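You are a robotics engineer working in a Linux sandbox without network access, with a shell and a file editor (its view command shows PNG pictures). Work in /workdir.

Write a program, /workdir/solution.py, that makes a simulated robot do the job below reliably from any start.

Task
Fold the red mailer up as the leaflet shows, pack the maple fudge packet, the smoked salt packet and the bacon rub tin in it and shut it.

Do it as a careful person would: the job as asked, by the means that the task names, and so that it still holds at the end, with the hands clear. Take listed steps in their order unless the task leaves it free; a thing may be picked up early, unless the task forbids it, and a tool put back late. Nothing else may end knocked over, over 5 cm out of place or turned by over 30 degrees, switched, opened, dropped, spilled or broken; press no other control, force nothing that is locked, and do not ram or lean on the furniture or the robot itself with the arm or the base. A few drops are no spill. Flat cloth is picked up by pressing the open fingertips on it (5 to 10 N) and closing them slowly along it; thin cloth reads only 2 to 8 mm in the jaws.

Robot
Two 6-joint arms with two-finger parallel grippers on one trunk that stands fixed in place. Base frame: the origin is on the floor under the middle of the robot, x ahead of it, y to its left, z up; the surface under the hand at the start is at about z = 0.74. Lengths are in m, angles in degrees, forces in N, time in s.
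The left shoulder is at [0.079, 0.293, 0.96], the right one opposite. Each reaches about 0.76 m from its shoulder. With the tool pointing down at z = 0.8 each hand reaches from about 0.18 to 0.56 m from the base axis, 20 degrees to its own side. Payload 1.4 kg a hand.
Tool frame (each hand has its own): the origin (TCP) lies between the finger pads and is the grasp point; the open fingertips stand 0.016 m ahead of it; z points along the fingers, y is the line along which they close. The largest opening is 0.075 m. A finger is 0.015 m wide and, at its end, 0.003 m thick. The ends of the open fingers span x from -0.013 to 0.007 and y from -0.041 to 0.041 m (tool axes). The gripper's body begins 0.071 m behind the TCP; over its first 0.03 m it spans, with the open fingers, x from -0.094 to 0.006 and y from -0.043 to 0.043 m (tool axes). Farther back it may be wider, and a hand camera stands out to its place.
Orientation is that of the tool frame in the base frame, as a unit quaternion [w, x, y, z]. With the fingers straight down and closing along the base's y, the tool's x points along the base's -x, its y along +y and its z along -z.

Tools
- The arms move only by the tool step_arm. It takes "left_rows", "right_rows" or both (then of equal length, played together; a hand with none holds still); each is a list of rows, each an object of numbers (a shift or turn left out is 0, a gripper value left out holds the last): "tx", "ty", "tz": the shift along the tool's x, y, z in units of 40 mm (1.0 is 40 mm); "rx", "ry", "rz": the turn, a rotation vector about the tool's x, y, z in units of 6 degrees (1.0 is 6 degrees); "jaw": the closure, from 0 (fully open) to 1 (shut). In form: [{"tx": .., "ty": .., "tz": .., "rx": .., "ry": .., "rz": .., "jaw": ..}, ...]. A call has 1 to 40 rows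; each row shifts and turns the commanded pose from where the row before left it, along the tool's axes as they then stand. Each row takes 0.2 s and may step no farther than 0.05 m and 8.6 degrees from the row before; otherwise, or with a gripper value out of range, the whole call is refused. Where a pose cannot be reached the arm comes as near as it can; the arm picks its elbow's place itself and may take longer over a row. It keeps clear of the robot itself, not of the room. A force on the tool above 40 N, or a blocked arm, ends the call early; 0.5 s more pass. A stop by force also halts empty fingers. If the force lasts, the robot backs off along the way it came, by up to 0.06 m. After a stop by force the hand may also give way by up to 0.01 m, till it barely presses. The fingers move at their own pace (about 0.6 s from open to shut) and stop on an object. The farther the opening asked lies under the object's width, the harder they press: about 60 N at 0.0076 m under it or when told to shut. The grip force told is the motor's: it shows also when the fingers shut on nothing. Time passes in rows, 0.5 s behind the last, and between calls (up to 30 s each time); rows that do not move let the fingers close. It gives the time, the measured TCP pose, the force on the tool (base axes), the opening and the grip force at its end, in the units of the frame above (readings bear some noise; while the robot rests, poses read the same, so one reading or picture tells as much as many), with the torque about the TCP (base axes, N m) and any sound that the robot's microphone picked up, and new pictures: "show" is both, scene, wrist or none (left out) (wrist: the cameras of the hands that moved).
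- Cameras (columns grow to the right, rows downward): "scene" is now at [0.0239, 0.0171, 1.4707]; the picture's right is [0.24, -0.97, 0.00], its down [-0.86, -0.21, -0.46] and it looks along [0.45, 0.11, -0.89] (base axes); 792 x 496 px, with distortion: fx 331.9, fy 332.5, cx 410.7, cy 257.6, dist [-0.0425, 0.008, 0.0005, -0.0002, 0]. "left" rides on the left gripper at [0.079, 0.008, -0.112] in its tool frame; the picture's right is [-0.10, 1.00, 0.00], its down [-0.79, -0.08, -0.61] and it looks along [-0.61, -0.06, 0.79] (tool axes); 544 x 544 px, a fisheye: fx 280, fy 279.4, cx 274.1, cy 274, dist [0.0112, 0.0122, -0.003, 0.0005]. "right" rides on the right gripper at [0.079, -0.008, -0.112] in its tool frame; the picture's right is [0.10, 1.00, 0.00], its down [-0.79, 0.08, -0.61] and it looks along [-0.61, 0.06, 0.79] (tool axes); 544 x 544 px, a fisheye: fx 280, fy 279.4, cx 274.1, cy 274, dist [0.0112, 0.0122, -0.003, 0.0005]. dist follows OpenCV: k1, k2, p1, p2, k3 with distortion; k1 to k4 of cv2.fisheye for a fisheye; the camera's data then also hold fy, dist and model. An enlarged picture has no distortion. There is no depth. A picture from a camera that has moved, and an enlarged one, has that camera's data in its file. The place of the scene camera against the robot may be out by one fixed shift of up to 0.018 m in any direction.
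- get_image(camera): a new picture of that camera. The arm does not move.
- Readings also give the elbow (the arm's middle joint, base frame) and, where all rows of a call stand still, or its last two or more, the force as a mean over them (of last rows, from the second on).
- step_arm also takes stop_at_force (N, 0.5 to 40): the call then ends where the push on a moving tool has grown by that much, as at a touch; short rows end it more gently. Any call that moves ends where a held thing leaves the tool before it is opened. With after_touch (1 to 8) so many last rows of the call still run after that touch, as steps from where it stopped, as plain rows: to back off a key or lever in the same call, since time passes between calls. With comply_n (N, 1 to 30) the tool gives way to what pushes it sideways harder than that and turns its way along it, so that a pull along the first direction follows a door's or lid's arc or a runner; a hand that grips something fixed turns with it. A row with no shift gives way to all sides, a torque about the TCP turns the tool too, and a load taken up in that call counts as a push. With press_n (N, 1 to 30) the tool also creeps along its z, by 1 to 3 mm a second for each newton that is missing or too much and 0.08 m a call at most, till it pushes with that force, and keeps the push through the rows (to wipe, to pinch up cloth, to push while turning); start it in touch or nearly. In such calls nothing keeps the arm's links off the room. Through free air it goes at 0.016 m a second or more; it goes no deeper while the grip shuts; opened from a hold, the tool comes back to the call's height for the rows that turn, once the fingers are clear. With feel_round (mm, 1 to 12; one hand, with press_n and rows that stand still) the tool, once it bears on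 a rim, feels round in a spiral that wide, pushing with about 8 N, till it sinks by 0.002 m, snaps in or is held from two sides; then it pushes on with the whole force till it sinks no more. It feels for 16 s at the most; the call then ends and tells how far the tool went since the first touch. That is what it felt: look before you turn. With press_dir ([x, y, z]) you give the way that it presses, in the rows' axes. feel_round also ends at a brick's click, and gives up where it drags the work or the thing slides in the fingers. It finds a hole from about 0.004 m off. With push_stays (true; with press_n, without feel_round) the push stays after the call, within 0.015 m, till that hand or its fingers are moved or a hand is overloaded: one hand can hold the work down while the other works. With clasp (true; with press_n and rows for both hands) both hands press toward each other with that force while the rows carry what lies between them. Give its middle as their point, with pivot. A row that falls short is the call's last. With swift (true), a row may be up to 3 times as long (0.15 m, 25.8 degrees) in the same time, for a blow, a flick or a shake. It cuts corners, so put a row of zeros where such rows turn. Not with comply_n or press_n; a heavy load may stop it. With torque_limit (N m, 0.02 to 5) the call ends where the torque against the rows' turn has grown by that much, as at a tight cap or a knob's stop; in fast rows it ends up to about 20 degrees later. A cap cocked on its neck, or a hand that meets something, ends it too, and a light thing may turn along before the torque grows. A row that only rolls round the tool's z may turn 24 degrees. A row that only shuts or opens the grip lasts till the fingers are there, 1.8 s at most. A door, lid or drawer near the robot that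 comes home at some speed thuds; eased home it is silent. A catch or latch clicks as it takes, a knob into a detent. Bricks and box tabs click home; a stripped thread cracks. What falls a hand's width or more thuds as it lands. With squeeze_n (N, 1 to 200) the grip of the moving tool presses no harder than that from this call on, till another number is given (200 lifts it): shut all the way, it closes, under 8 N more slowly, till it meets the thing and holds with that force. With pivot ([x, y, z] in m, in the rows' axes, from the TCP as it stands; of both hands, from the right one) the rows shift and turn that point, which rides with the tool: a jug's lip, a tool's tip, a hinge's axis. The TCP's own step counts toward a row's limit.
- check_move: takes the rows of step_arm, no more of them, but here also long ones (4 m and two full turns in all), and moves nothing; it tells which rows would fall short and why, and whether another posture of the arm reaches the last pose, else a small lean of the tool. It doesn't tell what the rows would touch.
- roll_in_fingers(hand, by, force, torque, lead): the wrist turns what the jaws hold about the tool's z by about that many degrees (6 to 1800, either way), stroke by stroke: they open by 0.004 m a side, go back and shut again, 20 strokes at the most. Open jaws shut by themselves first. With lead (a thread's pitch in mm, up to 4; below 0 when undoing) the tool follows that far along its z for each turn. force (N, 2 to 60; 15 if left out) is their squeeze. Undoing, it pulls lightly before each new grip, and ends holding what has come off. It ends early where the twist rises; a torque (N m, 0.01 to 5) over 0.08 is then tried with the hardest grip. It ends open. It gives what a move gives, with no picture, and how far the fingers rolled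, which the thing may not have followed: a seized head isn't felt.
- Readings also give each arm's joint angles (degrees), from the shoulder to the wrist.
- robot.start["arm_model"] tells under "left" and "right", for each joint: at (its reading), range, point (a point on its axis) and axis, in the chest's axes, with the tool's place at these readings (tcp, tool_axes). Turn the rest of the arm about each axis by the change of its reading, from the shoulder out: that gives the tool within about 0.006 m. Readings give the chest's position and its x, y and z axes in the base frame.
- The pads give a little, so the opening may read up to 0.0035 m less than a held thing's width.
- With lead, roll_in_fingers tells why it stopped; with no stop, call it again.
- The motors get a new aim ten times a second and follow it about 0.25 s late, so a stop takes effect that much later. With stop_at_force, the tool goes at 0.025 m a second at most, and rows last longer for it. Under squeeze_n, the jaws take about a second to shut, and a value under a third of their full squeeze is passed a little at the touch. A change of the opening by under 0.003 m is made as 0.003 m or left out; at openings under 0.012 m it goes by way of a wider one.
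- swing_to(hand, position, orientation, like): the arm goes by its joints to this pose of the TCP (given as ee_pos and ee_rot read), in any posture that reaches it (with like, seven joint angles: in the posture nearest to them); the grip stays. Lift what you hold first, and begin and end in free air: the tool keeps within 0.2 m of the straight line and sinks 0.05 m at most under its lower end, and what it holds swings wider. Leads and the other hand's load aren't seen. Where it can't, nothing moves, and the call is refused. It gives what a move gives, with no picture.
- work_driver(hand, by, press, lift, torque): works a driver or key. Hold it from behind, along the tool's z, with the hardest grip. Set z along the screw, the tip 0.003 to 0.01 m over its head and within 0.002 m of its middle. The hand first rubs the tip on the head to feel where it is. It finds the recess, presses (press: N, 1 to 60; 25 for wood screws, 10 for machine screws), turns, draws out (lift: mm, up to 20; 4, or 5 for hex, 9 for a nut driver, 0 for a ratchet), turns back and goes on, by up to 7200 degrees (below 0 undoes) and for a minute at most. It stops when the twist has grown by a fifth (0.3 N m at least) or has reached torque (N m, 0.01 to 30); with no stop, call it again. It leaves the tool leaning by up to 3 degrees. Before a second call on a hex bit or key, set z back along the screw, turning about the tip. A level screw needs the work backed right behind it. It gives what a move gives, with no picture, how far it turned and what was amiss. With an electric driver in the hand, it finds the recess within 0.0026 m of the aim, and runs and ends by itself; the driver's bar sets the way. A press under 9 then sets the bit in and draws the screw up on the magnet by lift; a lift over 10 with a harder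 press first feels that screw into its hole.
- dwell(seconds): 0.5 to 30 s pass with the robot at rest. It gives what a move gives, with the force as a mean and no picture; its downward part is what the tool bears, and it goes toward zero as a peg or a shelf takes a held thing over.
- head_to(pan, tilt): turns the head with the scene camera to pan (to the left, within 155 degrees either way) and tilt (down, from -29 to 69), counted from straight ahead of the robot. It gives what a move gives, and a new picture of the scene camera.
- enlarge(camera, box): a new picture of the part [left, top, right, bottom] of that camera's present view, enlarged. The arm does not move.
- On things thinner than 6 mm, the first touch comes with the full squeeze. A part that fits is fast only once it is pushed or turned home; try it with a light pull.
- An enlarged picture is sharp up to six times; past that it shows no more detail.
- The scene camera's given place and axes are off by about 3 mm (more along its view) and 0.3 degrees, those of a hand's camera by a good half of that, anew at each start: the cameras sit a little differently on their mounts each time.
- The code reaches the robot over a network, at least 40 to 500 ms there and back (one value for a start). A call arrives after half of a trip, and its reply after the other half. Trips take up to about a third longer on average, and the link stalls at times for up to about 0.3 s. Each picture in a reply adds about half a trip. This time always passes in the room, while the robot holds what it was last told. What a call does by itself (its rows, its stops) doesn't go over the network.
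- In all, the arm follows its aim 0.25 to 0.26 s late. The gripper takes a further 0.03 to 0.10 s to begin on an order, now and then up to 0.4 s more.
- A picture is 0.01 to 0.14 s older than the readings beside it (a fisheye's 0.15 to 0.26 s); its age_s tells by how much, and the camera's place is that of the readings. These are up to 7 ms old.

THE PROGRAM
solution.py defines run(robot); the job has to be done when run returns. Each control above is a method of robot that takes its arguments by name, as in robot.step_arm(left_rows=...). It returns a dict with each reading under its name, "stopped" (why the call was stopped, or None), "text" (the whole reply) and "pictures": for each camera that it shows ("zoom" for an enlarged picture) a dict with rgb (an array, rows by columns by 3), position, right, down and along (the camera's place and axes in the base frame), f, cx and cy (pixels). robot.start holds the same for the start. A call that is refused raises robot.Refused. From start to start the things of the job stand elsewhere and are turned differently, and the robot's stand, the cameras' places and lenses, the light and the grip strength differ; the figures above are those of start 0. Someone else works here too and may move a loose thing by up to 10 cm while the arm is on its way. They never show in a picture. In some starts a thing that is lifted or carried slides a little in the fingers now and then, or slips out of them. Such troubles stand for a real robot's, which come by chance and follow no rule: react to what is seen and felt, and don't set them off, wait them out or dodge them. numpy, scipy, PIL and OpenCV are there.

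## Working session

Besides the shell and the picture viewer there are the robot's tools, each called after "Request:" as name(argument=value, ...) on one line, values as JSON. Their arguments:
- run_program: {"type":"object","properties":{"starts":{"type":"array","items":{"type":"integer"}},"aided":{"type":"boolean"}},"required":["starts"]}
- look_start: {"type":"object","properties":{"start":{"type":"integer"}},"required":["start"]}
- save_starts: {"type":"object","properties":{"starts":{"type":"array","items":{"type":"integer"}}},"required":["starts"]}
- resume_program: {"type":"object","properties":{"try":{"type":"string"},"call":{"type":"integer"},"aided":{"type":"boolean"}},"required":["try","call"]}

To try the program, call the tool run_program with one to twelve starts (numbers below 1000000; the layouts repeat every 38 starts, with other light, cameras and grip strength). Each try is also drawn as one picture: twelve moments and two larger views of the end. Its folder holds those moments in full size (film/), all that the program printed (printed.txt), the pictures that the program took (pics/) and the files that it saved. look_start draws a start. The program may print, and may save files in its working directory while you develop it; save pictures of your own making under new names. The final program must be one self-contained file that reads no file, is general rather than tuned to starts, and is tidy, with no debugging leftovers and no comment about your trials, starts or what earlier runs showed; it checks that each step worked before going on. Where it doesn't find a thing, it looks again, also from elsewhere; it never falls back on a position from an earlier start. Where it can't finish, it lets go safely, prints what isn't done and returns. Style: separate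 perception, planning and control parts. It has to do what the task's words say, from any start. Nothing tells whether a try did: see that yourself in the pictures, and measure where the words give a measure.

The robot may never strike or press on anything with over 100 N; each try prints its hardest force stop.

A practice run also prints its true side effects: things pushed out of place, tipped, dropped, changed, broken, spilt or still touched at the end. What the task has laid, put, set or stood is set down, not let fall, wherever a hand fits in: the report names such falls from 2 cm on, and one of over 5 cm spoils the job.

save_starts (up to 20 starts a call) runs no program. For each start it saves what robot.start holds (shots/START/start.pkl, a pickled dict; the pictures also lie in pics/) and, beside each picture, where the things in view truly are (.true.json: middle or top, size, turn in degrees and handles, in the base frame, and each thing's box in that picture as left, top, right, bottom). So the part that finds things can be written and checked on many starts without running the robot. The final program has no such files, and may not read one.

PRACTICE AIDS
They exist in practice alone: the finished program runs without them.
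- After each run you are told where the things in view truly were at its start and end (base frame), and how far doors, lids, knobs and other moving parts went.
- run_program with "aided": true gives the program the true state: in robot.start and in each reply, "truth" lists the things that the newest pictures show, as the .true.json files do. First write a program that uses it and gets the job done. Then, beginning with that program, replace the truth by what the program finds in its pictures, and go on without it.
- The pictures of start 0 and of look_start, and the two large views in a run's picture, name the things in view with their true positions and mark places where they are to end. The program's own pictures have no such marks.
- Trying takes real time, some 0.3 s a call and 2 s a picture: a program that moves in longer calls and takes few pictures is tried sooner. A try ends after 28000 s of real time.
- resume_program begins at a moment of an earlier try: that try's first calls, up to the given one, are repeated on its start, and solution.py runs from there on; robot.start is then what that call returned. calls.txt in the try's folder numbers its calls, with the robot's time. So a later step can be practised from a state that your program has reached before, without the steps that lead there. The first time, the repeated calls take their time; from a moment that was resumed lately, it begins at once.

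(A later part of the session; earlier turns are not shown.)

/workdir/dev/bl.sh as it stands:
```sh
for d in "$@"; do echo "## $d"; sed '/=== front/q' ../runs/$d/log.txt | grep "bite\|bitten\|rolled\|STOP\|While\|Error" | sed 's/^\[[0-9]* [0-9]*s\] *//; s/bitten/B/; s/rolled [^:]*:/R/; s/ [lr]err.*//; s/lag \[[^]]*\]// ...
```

View /workdir/runs/082_start810/film.png

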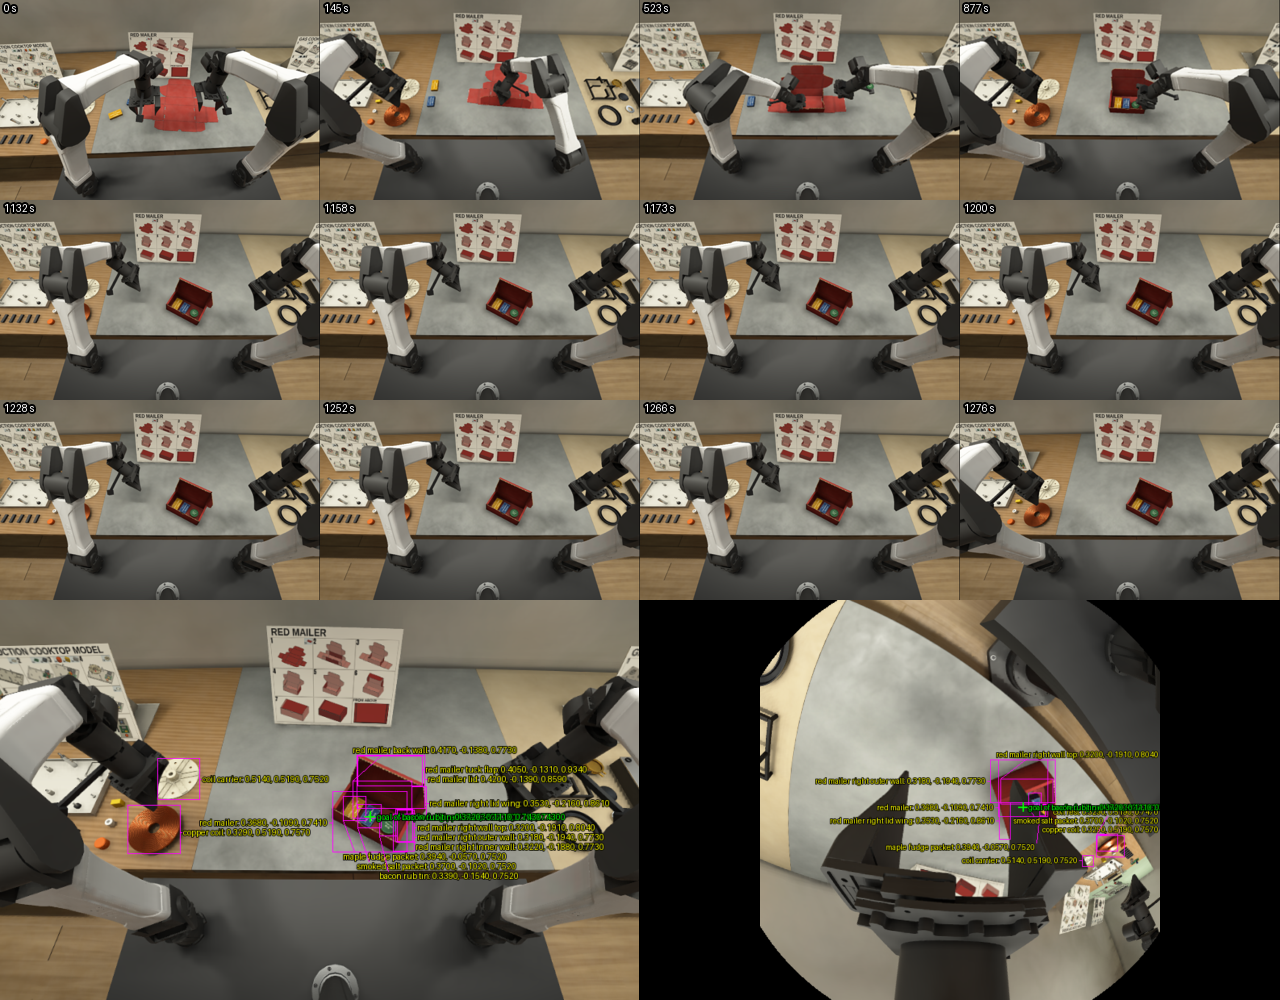

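```bash
cd /workdir; sed -n '330,392p' runs/082_start810/calls.txt | awk '{printf "%s %s %s; ", $1,$2,$4}'; echo; nproc; ls runs/080_start802 | head -30 | tr '\n' ' '; for s in 805 811 812 813 814; do echo $s $(tail -16 runs/082_start$s/calls.txt | awk '{printf "%s ", substr($4,1,3)}'); done
```

```text
330 832.2 enlarge; 331 833.0 get_image; 332 836.6 step_arm; 333 837.0 get_image; 334 840.1 step_arm; 335 842.4 step_arm; 336 845.1 step_arm; 337 848.5 step_arm; 338 848.9 get_image; 339 853.5 step_arm; 340 856.8 step_arm; 341 861.7 dwell; 342 864.6 step_arm; 343 866.3 step_arm; 344 869.7 step_arm; 345 870.1 enlarge; 346 871.6 enlarge; 347 875.1 step_arm; 348 877.2 step_arm; 349 880.5 step_arm; 350 880.9 enlarge; 351 881.8 get_image; 352 885.6 step_arm; 353 886.0 get_image; 354 889.0 step_arm; 355 891.7 step_arm; 356 894.4 step_arm; 357 897.8 step_arm; 358 898.2 get_image; 359 902.8 step_arm; 360 906.1 step_arm; 361 911.1 dwell; 362 913.8 step_arm; 363 915.5 step_arm; 364 918.9 step_arm; 365 919.3 enlarge; 366 920.6 enlarge; 367 924.2 step_arm; 368 926.3 step_arm; 369 930.0 step_arm; 370 930.4 enlarge; 371 931.3 get_image; 372 934.8 step_arm; 373 935.2 get_image; 374 940.0 step_arm; 375 945.5 step_arm; 376 945.9 get_image; 377 948.9 step_arm; 378 951.3 step_arm; 379 956.8 step_arm; 380 962.7 dwell; 381 966.6 step_arm; 382 968.4 step_arm; 383 974.0 step_arm; 384 974.4 enlarge; 385 979.1 step_arm; 386 979.5 get_image; 387 983.7 step_arm; 388 991.6 step_arm; 389 993.8 step_arm; 390 996.8 step_arm; 391 999.6 step_arm; 392 1000.0 get_image; 
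2
c_back.pkl c_ears_l.pkl c_ears_r.pkl c_flaps.pkl c_front.pkl c_pack.pkl c_shut.pkl c_side_l.pkl c_side_r.pkl c_survey.pkl c_wings.pkl calls.txt film.png log.txt p004.pkl p005.pkl p006.pkl p007.pkl p008.pkl p009.pkl p010.pkl p012.pkl p014.pkl p023.pkl p024.pkl p025.pkl p026.pkl p028.pkl p030.pkl p037.pkl 805 ste ste ste ste ste get ste ste get ste dwe ste ste ste get ste
811 ste ste ste ste ste get ste ste get ste dwe ste ste ste get ste
812 ste ste ste ste ste get ste ste get ste dwe ste ste ste get ste
813 ste ste ste ste ste get ste ste get ste dwe ste ste ste get ste
814 ste ste ste ste ste get ste ste get ste dwe ste ste ste get ste
```

```bash
cd /workdir/runs && for r in 060 061 062 063 064 065 066 067 068 069; do echo -n "$r: "; grep -h -o "^\[[0-9]* [0-9]*s\]   end real [0-9]*" ${r}_*/log.txt 2>/dev/null | sed 's/\[[0-9]* //; s/\]   end real /:/' | tr '\n' ' '; echo; done; for s in 081_start803 081_start804 081_start806 081_start807 081_start809 082_start805 082_start811 082_start812 082_start813 082_start814; do echo $s $(awk '{printf "%s%.1f ", substr($4,1,1), $2-p; p=$2}' $s/calls.txt | tr ' ' '\n' | tail -42 | head -30 | tr '\n' ' '); done; echo 810 $(awk '{printf "%s%.1f ", substr($4,1,1), $2-p; p=$2}' 082_start810/calls.txt | tr ' ' '\n' | sed -n '384,432p' | tr '\n' ' ')
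```

```text
060: 639s:147 
061: 617s:18 
062: 683s:220 
063: 746s:353 
064: 1153s:3425 1326s:3329 266s:648 1022s:2689 1318s:3592 1257s:3394 1001s:2588 1035s:2848 932s:2472 1586s:4202 1156s:2971 1094s:2924 
065: 1024s:184 
066: 1003s:206 
067: 1003s:218 
068: 1012s:2764 1151s:3020 984s:2830 1026s:2791 1120s:3114 996s:2899 1097s:3025 1062s:2907 1478s:3667 937s:2802 868s:2488 1029s:2859 
069: 254s:572 225s:529 177s:385 319s:665 264s:599 181s:406 209s:483 180s:429 163s:372 186s:411 176s:378 331s:658 
081_start803 s5.2 d5.5 s3.2 s1.4 s5.2 e0.1 s4.8 g0.1 s3.9 s7.4 s2.4 g0.0 s3.9 s2.6 s2.4 g0.0 s3.4 g0.1 s3.6 g0.0 s5.3 s2.5 s1.6 s2.0 s2.6 d15.5 s2.0 s3.6 s1.9 s3.2
081_start804 s3.4 e0.3 g0.7 s3.3 g0.3 s4.6 s5.4 g0.2 s2.8 s2.0 s5.4 d5.8 s3.6 s1.5 s5.5 e0.2 s5.4 g0.3 s4.0 s7.8 s1.9 g0.3 s5.0 s2.2 s2.8 d15.7 s2.2 s3.8 s2.2 s3.2
081_start806 s5.4 g0.3 s3.0 s2.4 s5.5 d5.9 s3.7 s1.7 s5.5 e0.3 s5.5 g0.3 s4.2 s8.0 s2.1 g0.4 s4.0 g0.3 s4.2 g0.4 s4.1 g0.3 s5.5 s2.3 s2.9 d15.8 s2.3 s3.9 s2.5 s3.5
081_start807 s5.4 g0.2 s2.7 s2.4 s5.4 d5.7 s3.6 s1.5 s5.4 e0.3 s5.1 g0.2 s4.1 s7.8 s2.0 g0.2 s3.6 s3.0 s2.1 g0.3 s3.7 g0.2 s5.0 s2.2 s2.7 d15.8 s2.1 s3.6 s2.1 s3.2
081_start809 g0.3 s4.6 s6.7 g0.3 s2.7 s2.3 s5.3 d5.8 s3.4 s1.6 s6.6 e0.3 s5.3 g0.3 s4.0 s7.6 s2.0 g0.2 s3.8 g0.3 s3.7 g0.2 s5.2 s2.1 s2.8 d15.8 s2.1 s3.9 s2.1 s3.5
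082_start805 g0.5 s3.3 g0.2 s4.4 s5.4 g0.2 s2.6 s2.1 s5.4 d5.6 s3.7 s1.7 s5.3 e0.2 s4.7 g0.2 s4.0 s7.4 s1.9 g0.3 s3.9 g0.2 s5.2 s2.1 s2.7 d15.8 s2.1 s3.7 s2.1 s3.1
082_start811 s5.4 g0.5 s3.0 s2.3 s5.6 d6.0 s3.8 s1.8 s5.7 e0.5 s4.8 g0.5 s4.3 s7.8 s2.2 g0.4 s3.4 g0.5 s3.3 g0.5 s3.5 g0.4 s4.5 s2.3 s3.2 d15.9 s2.4 s4.0 s2.4 s3.7
082_start812 s3.3 g0.0 s4.2 s5.0 g0.1 s2.5 s1.9 s5.3 d5.5 s3.2 s1.4 s5.0 e0.1 s4.7 s0.8 s1.2 s0.8 g0.1 s3.5 s7.7 s1.7 g0.1 s4.8 s2.0 s2.6 d15.5 s2.0 s3.8 s2.0 s3.2
082_start813 s3.2 e0.1 g0.4 s3.0 g0.1 s4.3 s5.4 g0.1 s2.4 s2.0 s5.2 d5.6 s3.4 s1.4 s5.4 e0.1 s4.8 g0.0 s3.7 s7.5 s1.7 g0.1 s4.9 s1.9 s2.6 d15.6 s2.0 s3.6 s2.0 s3.1
082_start814 s2.6 s2.2 s5.4 d5.7 s3.4 s1.5 s5.4 e0.3 s5.0 g0.2 s4.0 s7.2 s1.9 g0.3 s3.4 g0.3 s3.3 g0.2 s5.0 s2.7 s2.3 s2.7 s1.6 s2.1 s2.7 d15.8 s2.1 s3.6 s2.2 s3.1
810 e0.4 s4.7 g0.4 s4.2 s7.9 s2.2 s3.0 s2.8 g0.4 s4.4 s2.9 s3.1 g0.4 s3.8 g0.3 s4.1 g0.4 s4.1 g0.4 s5.2 s2.4 s2.9 d15.8 s2.9 s3.9 s2.5 s3.3 s3.3 g0.4 g0.7 g1.0 g0.8 e1.1 s4.1 g0.3 s4.7 s3.2 g0.3 s4.1 s6.3 s2.3 g0.4 s4.9 s2.4 s3.9 s2.7 s3.1 s3.2 g0.4
```

```bash
cd /workdir/runs && for f in 06*/log.txt 07*/log.txt; do if grep -q "=== flaps" $f && grep -q "shut the lid" $f; then echo "$f: $(sed -n '/=== flaps/,$p' $f | grep -v journey | sed 's/^\[[0-9]* [0-9]*s\] *//; s/STOPPED.*/STOP/; s/ at\[[^]]*\]//; s/  */ /g' | tr '\n' '|' | cut -c1-420)"; fi; done | tail -30
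```

```text
064_start474/log.txt: === flaps call 428|shut the lid|closing [ 22. 132.] lead [ 0. 4. 10.] lag [-47. -60. -46.]: l=-8 tf=49 rlw=106 rerr[47. 56. 36.]| fit 435 left 0.06 shut>shut_lid>tuck_in| fit 436 scene 0.23 shut>shut_lid>tuck_in|seen 89 22 132|closing [ 50. 116.] lead [ 0. 4. 10.] lag [-80. -18. -36.]: l=43 tf=20 rlw=97 rerr[80. 14. 26.]| fit 441 left 0.06 shut>shut_lid>tuck_in|seen 89 43 20| STOP|closing [ 58. 118.] lead [ 0. 4. 10.
064_start475/log.txt: === flaps call 473|shut the lid| MISS right 12 [516. -42. 221.] [ 27. 60. 14. 86. 64. -60.] shut>shut_lid>tuck_in>move>move| STOP|While trying to shut the lid: stopped in row 12 (right hand): the force on the tool passed its limit at 40 N (the readings are from after the stop); the commanded pose is now the measured one| MISS right 3 [526. -41. 233.] [ 27. 52. 28. 77. 65. -59.] shut>back_off>withdraw>move>move| STOP|
064_start480/log.txt: === flaps call 399|shut the lid|closing [22. 75.] lead [ 0. 4. 10.] lag [-4. -2. 3.]: bw=91 l=24 tf=68 rerr[ 4. -2. -13.]|seen 88 31 65|closing [35. 96.] lead [ 0. 16. 15.] lag [ -8. -11. -2.]: l=34 tf=103 rerr[ 8. -5. -13.]|seen 89 40 104|closing [ 46. 112.] lead [ 0. 18. 23.] lag [ -8. -15. -18.]: l=39 tf=115 rerr[ 8. -3. -5.]|seen 89 43 113|closing [ 50. 116.] lead [ 0. 16. 19.] lag [ -8. -9. -14.]: l=47 rerr[ 8. 
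064_start481/log.txt: === flaps call 429|shut the lid|closing [22. 75.] lead [ 0. 4. 10.] lag [-6. -4. 4.]: bw=91 l=22 tf=76 rerr[ 6. 0. -14.]| fit 436 left 0.53 shut>shut_lid>tuck_in|seen 87 36 128|closing [ 50. 116.] lead [ 0. 7. 40.] lag [ -8. -13. -39.]: l=32 tf=98 rerr[ 8. 6. -1.]|seen 87 39 99|closing [ 58. 118.] lead [ 0. 7. 40.] lag [ -9. -12. -36.]: l=41 tf=110 rerr[ 9. 5. -4.]|seen 88 47 110|closing [ 67. 114.] lead [ 0. 7. 40.]
064_start482/log.txt: === flaps call 476|shut the lid|closing [22. 75.] lead [ 0. 4. 10.] lag [-4. -6. -1.]: bw=91 l=15 tf=74 rerr[ 4. 2. -9.]|seen 88 22 72|closing [35. 96.] lead [0. 4. 9.] lag [ -6. -10. -3.]: l=26 tf=102 rerr[ 6. 5. -6.]|seen 88 34 100|closing [ 46. 112.] lead [0. 2. 9.] lag [-5. -8. -9.]: l=31 tf=116 rerr[ 5. 6. -1.]|seen 88 39 115|closing [ 50. 116.] lead [ 0. -5. 1.] lag [-4. -3. -2.]: l=43 rerr[4. 8. 1.]|seen 88 48
064_start483/log.txt: === flaps call 430|shut the lid|closing [22. 75.] lead [ 0. 4. 10.] lag [-6. -6. 1.]: bw=91 l=18 tf=76 rerr[ 6. 2. -11.]|seen 88 26 72|closing [35. 96.] lead [ 0. 9. 12.] lag [-8. -6. -5.]: l=31 tf=96 rerr[ 8. -3. -7.]|seen 88 37 95|closing [ 46. 112.] lead [ 0. 11. 15.] lag [ -9. -10. -11.]: l=38 tf=117 rerr[ 9. -1. -3.]|seen 88 44 112|closing [ 50. 116.] lead [ 0. 10. 12.] lag [ -8. -16. -10.]: l=35 tf=128 rerr[ 8.
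064_start484/log.txt: === flaps call 461|shut the lid|closing [22. 75.] lead [ 0. 4. 10.] lag [-2. -1. 4.]: bw=91 l=24 tf=68 rerr[ 2. -3. -14.]|seen 88 31 72|closing [35. 96.] lead [ 0. 16. 18.] lag [ -7. -10. -5.]: l=33 tf=94 rerr[ 7. -6. -13.]|seen 88 41 95|closing [ 46. 112.] lead [ 0. 22. 24.] lag [ -7. -18. -18.]: l=36 tf=119 rerr[ 7. -4. -6.]|seen 88 43 121|closing [ 50. 116.] lead [ 0. 16. 22.] lag [ -5. -23. -19.]: l=31 tf=128 rer
064_start485/log.txt: === flaps call 419|shut the lid|closing [22. 75.] lead [ 0. 4. 10.] lag [-5. -2. 1.]: l=20 tf=75 rerr[ 5. -2. -11.]|seen 88 27 69|closing [35. 96.] lead [ 0. 11. 12.] lag [-8. -4. -4.]: l=32 tf=92 rerr[ 8. -7. -9.]|seen 88 38 90|closing [ 46. 112.] lead [ 0. 15. 14.] lag [-9. -8. -7.]: l=40 tf=115 rerr[ 9. -7. -7.]|seen 89 45 112|closing [ 50. 116.] lead [ 0. 15. 12.] lag [-9. -5. -5.]: l=49 rerr[ 9. -9. -8.]|seen 89
064_start486/log.txt: === flaps call 600|shut the lid|closing [22. 75.] lead [ 0. 4. 10.] lag [-3. -4. -1.]: bw=91 l=21 tf=70 rerr[ 3. -0. -9.]|seen 89 28 69|closing [35. 96.] lead [ 0. 12. 13.] lag [ -7. -11. -6.]: l=31 tf=96 rerr[ 7. -1. -7.]|seen 89 38 101|closing [ 46. 112.] lead [ 0. 13. 18.] lag [ -8. -14. -13.]: l=37 tf=117 rerr[ 8. 1. -4.]|seen 89 44 114|closing [ 50. 116.] lead [ 0. 11. 15.] lag [ -7. -19. -11.]: l=34 tf=127 rerr
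064_start487/log.txt: === flaps call 421|shut the lid|closing [22. 75.] lead [ 0. 4. 10.] lag [ -7. -13. -1.]: bw=91 l=17 tf=78 rerr[ 7. 9. -9.]| fit 428 left 0.6 shut>shut_lid>tuck_in|seen 87 30 129|closing [ 50. 116.] lead [ 0. 1. 35.] lag [ -9. -11. -38.]: l=31 tf=99 rerr[ 9. 11. 3.]|seen 87 40 99|closing [ 58. 118.] lead [ 0. 1. 35.] lag [-10. -11. -35.]: l=39 tf=112 rerr[10. 11. 0.]|seen 87 47 112|closing [ 67. 114.] lead [ 0. 1. 35.
064_start488/log.txt: === flaps call 414|shut the lid|closing [22. 75.] lead [ 0. 4. 10.] lag [-6. -6. -3.]: bw=91 l=17 tf=72 rerr[ 6. 2. -7.]|seen 89 21 74|closing [35. 96.] lead [0. 3. 9.] lag [-8. -3. -1.]: l=33 tf=95 rerr[ 8. -0. -8.]|seen 89 39 103|closing [ 46. 112.] lead [ 0. 4. 15.] lag [-9. -7. -9.]: l=38 tf=114 rerr[ 9. 3. -7.]|seen 89 43 113|closing [ 50. 116.] lead [ 0. 2. 12.] lag [-8. -9. -6.]: tf=122 rerr[ 8. 7. -7.]|seen 9
068_start497/log.txt: === flaps call 491|shut the lid|tucked: bw=91 l=47 tf=105 rerr[ 3. -8. -5.]| STOP|corner 31.5: l=52 tf=110 rerr[ 5. -16. -2.]|seen True 90 54 107|carried: l=88 tf=92 rwt=88 rerr[ 7. -15. -14.]|While trying to shut the lid: the card does not give way as it should|side view 91 85 108 |=== shut call 513|end real 2764 cpu 71: |
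068_start507/log.txt: === flaps call 542|shut the lid|tucked: bw=91 l=49 tf=102 rerr[ 2. -10. -7.]| STOP|corner 32.7: l=54 tf=116 rwt=88 rerr[ 3. -15. -4.]|seen True 91 55 123|carried: l=84 rerr[ 6. -11. -10.]|released: tf=97 rerr[ 9. -5. -11.]|down: l=91 tf=88|side view 92 90 87 |=== shut call 571|end real 3020 cpu 74: |
068_start509/log.txt: === flaps call 449|shut the lid|tucked: bw=91 l=42 tf=110|corner 33.4: l=46 tf=116 rerr[ 3. -10. 1.]|seen True 90 48 116| STOP|carried: l=88 tf=98 rwt=88 rerr[ 7. -12. -14.]|released: tf=93 rerr[ 7. -12. -15.]|down: l=92 tf=88 rerr[ 7. -10. -6.]|side view 92 92 88 |=== shut call 478|end real 2830 cpu 64: |
068_start510/log.txt: === flaps call 427|shut the lid| MISS right 13 [494. -9. 221.] [ 30. 57. 20. 86. 68. -50.] shut>shut_lid>grip_corner>move>move|tucked: bw=91 l=38 tf=115| STOP|corner 31.9: l=55 tf=110 rerr[ 5. -17. -5.]|seen True 88 60 105|corner 29.6: tf=115 rerr[ 7. -17. -6.]|seen True 88 60 111|carried: l=82 rerr[ 8. -13. -7.]|released: tf=97 rwt=88 rerr[ 5. -6. -12.]|down: l=92 tf=88|side view 91 90 87 |=== shut call 460|end real
068_start512/log.txt: === flaps call 460|shut the lid|tucked: l=44 tf=110|corner 35.3: l=48 tf=115 rerr[ 2. -11. -1.]|seen True 90 49 114|carried: l=83 rerr[ 6. -9. -10.]|released: tf=96 rerr[ 8. -7. -12.]|down: l=91 tf=88|side view 91 90 87 |=== shut call 487|end real 3114 cpu 67: |
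068_start515/log.txt: === flaps call 454|shut the lid|tucked: bw=91 l=41 tf=113|corner 34.5: l=46 tf=116 rerr[ 3. -8. 1.]|seen True 90 47 116| STOP|carried: l=80 rerr[ 8. -9. -9.]|released: tf=99 rerr[ 8. -4. -10.]|down: l=91 tf=88|side view 91 92 88 |=== shut call 483|end real 2899 cpu 66: |
068_start516/log.txt: === flaps call 476|shut the lid|tucked: l=52 tf=91 rerr[ 1. -12. -5.]|corner 33.5: tf=121 rerr[ 1. -11. -3.]|seen True 88 55 117|carried: l=84 tf=116 rerr[ 5. -9. -14.]|released: tf=97 rwt=88 rerr[ 8. -9. -11.]|down: l=92 tf=88 rerr[ 9. -10. -6.]|side view 91 92 88 bw=91|=== shut call 503|end real 3025 cpu 65: |
068_start520/log.txt: === flaps call 486|shut the lid|tucked: bw=90 l=49 tf=98 rerr[ 3. -10. -5.]|corner 34.3: tf=116 rerr[ 4. -11. -1.]|seen True 88 52 119| STOP|carried: l=84 tf=105 lerr[-35. -20. -48.] rerr[ 6. -7. -13.]|released: tf=97 lerr[-35. -20. -48.] rerr[ 3. -6. -12.]|down: l=91 tf=88 lerr[-35. -21. -48.]|side view 91 90 88 |=== shut call 515|end real 2907 cpu 66: |
068_start524/log.txt: === flaps call 637|shut the lid|tucked: bw=91 l=45 tf=111 rerr[ 5. -3. -4.]| STOP|corner 31.8: l=51 liw=87 rerr[ 6. -14. -1.]|seen True 87 56 106|corner 29.4: tf=116 rerr[ 7. -13. -1.]|seen True 88 56 110|carried: l=81 lwt=93 rerr[ 9. -12. -7.]|released: l=78 tf=99 rwt=86 rerr[ 5. -4. -10.]| STOP|While trying to shut the lid: stopped in row 8 (right hand): the force on the tool passed its limit at 40 N (the readings 
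068_start529/log.txt: === flaps call 449|shut the lid|tucked: bw=91 l=41 tf=115 rerr[ 6. 2. -3.]|corner 33.5: l=50 rerr[ 6. -9. -2.]|seen True 88 55 112| STOP|carried: l=83 tf=96 rwt=87 lerr[-33. -24. -46.] rerr[ 9. -3. -6.]|released: lerr[-33. -25. -46.] rerr[ 6. -12. -13.]|down: l=92 tf=88 lerr[-33. -25. -46.] rerr[ 10. -15. -7.]|side view 92 91 87 |=== shut call 478|end real 2802 cpu 64: |
068_start530/log.txt: === flaps call 404|shut the lid|tucked: bw=91 l=49 tf=102 rerr[ 5. -8. -5.]|corner 31.8: tf=130 rerr[ 4. -8. -2.]|seen True 88 52 126|carried: l=80 rerr[ 10. -8. -10.]|released: tf=98 rerr[ 8. -7. -12.]|down: l=91 tf=88 rerr[ 9. -8. -6.]|side view 90 90 88 |=== shut call 431|end real 2488 cpu 55: |
068_start531/log.txt: === flaps call 441|shut the lid|tucked: l=40 tf=115| STOP|corner 33.5: l=52 tf=106 rerr[ 5. -15. -1.]|seen True 90 54 103|corner 28.7: tf=116 rerr[ 7. -16. -2.]|seen True 90 54 113|carried: l=85 rerr[ 8. -13. -10.]|released: l=82 tf=97 rwt=86 rerr[ 6. -8. -11.]|down: l=92 tf=88|side view 91 86 89 |=== shut call 474|end real 2859 cpu 72: |
```

```bash
cd /workdir; ls; wc -l solution.py dev/final_082.py; cmp solution.py dev/final_082.py && echo same; ls dev | head -100; nproc; free -g
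```

```text
__pycache__
backup
dev
pics
runs
shots
solution.py
start0
view
  2555 solution.py
  2555 dev/final_082.py
  5110 total
same
base.py
bk.sh
bl.sh
build.sh
c1.py
c2.py
c3.py
c4.py
c5.py
c6.py
c7.py
ctl0.py
d1.py
d2.py
d3.py
devtail.py
e1.py
e2.py
e3.py
e54.py
e55.py
e56.py
e60.py
e61.py
ed1.py
ed2.py
ed3.py
ed4.py
ed5.py
ed6.py
ed7.py
ends.png
ends.py
f1.py
f2.py
f3.py
final.sh
final_077.py
final_081.py
final_082.py
fit0.py
g1.py
geo.py
geom.py
j1.py
j2.py
j3.py
j4.py
j5.py
j6.py
j7.py
k1.py
k10.py
k11.py
k12.py
k13.py
k14.py
k15.py
k16.py
k17.py
k18.py
k19.py
k2.py
k20.py
k21.py
k3.py
k4.py
k5.py
k6.py
k7.py
k8.py
k9.py
lg.sh
lib0.py
m0.txt
m1.txt
mk0.sh
mock.py
o1.txt
o2.txt
old
opt.py
probe_all.pkl
rect.py
res.pkl
s20.py
sheet.py
src
st_a.py
st_probe.py
stages.py
stages_bite.py
stages_front.py
stages_late.py
sub.py
summ.py
t1.py
t2.py
t3.py
t4.py
2
               total        used        free      shared  buff/cache   available
Mem:               3           0           3           0           0           3
Swap:              0           0           0
```

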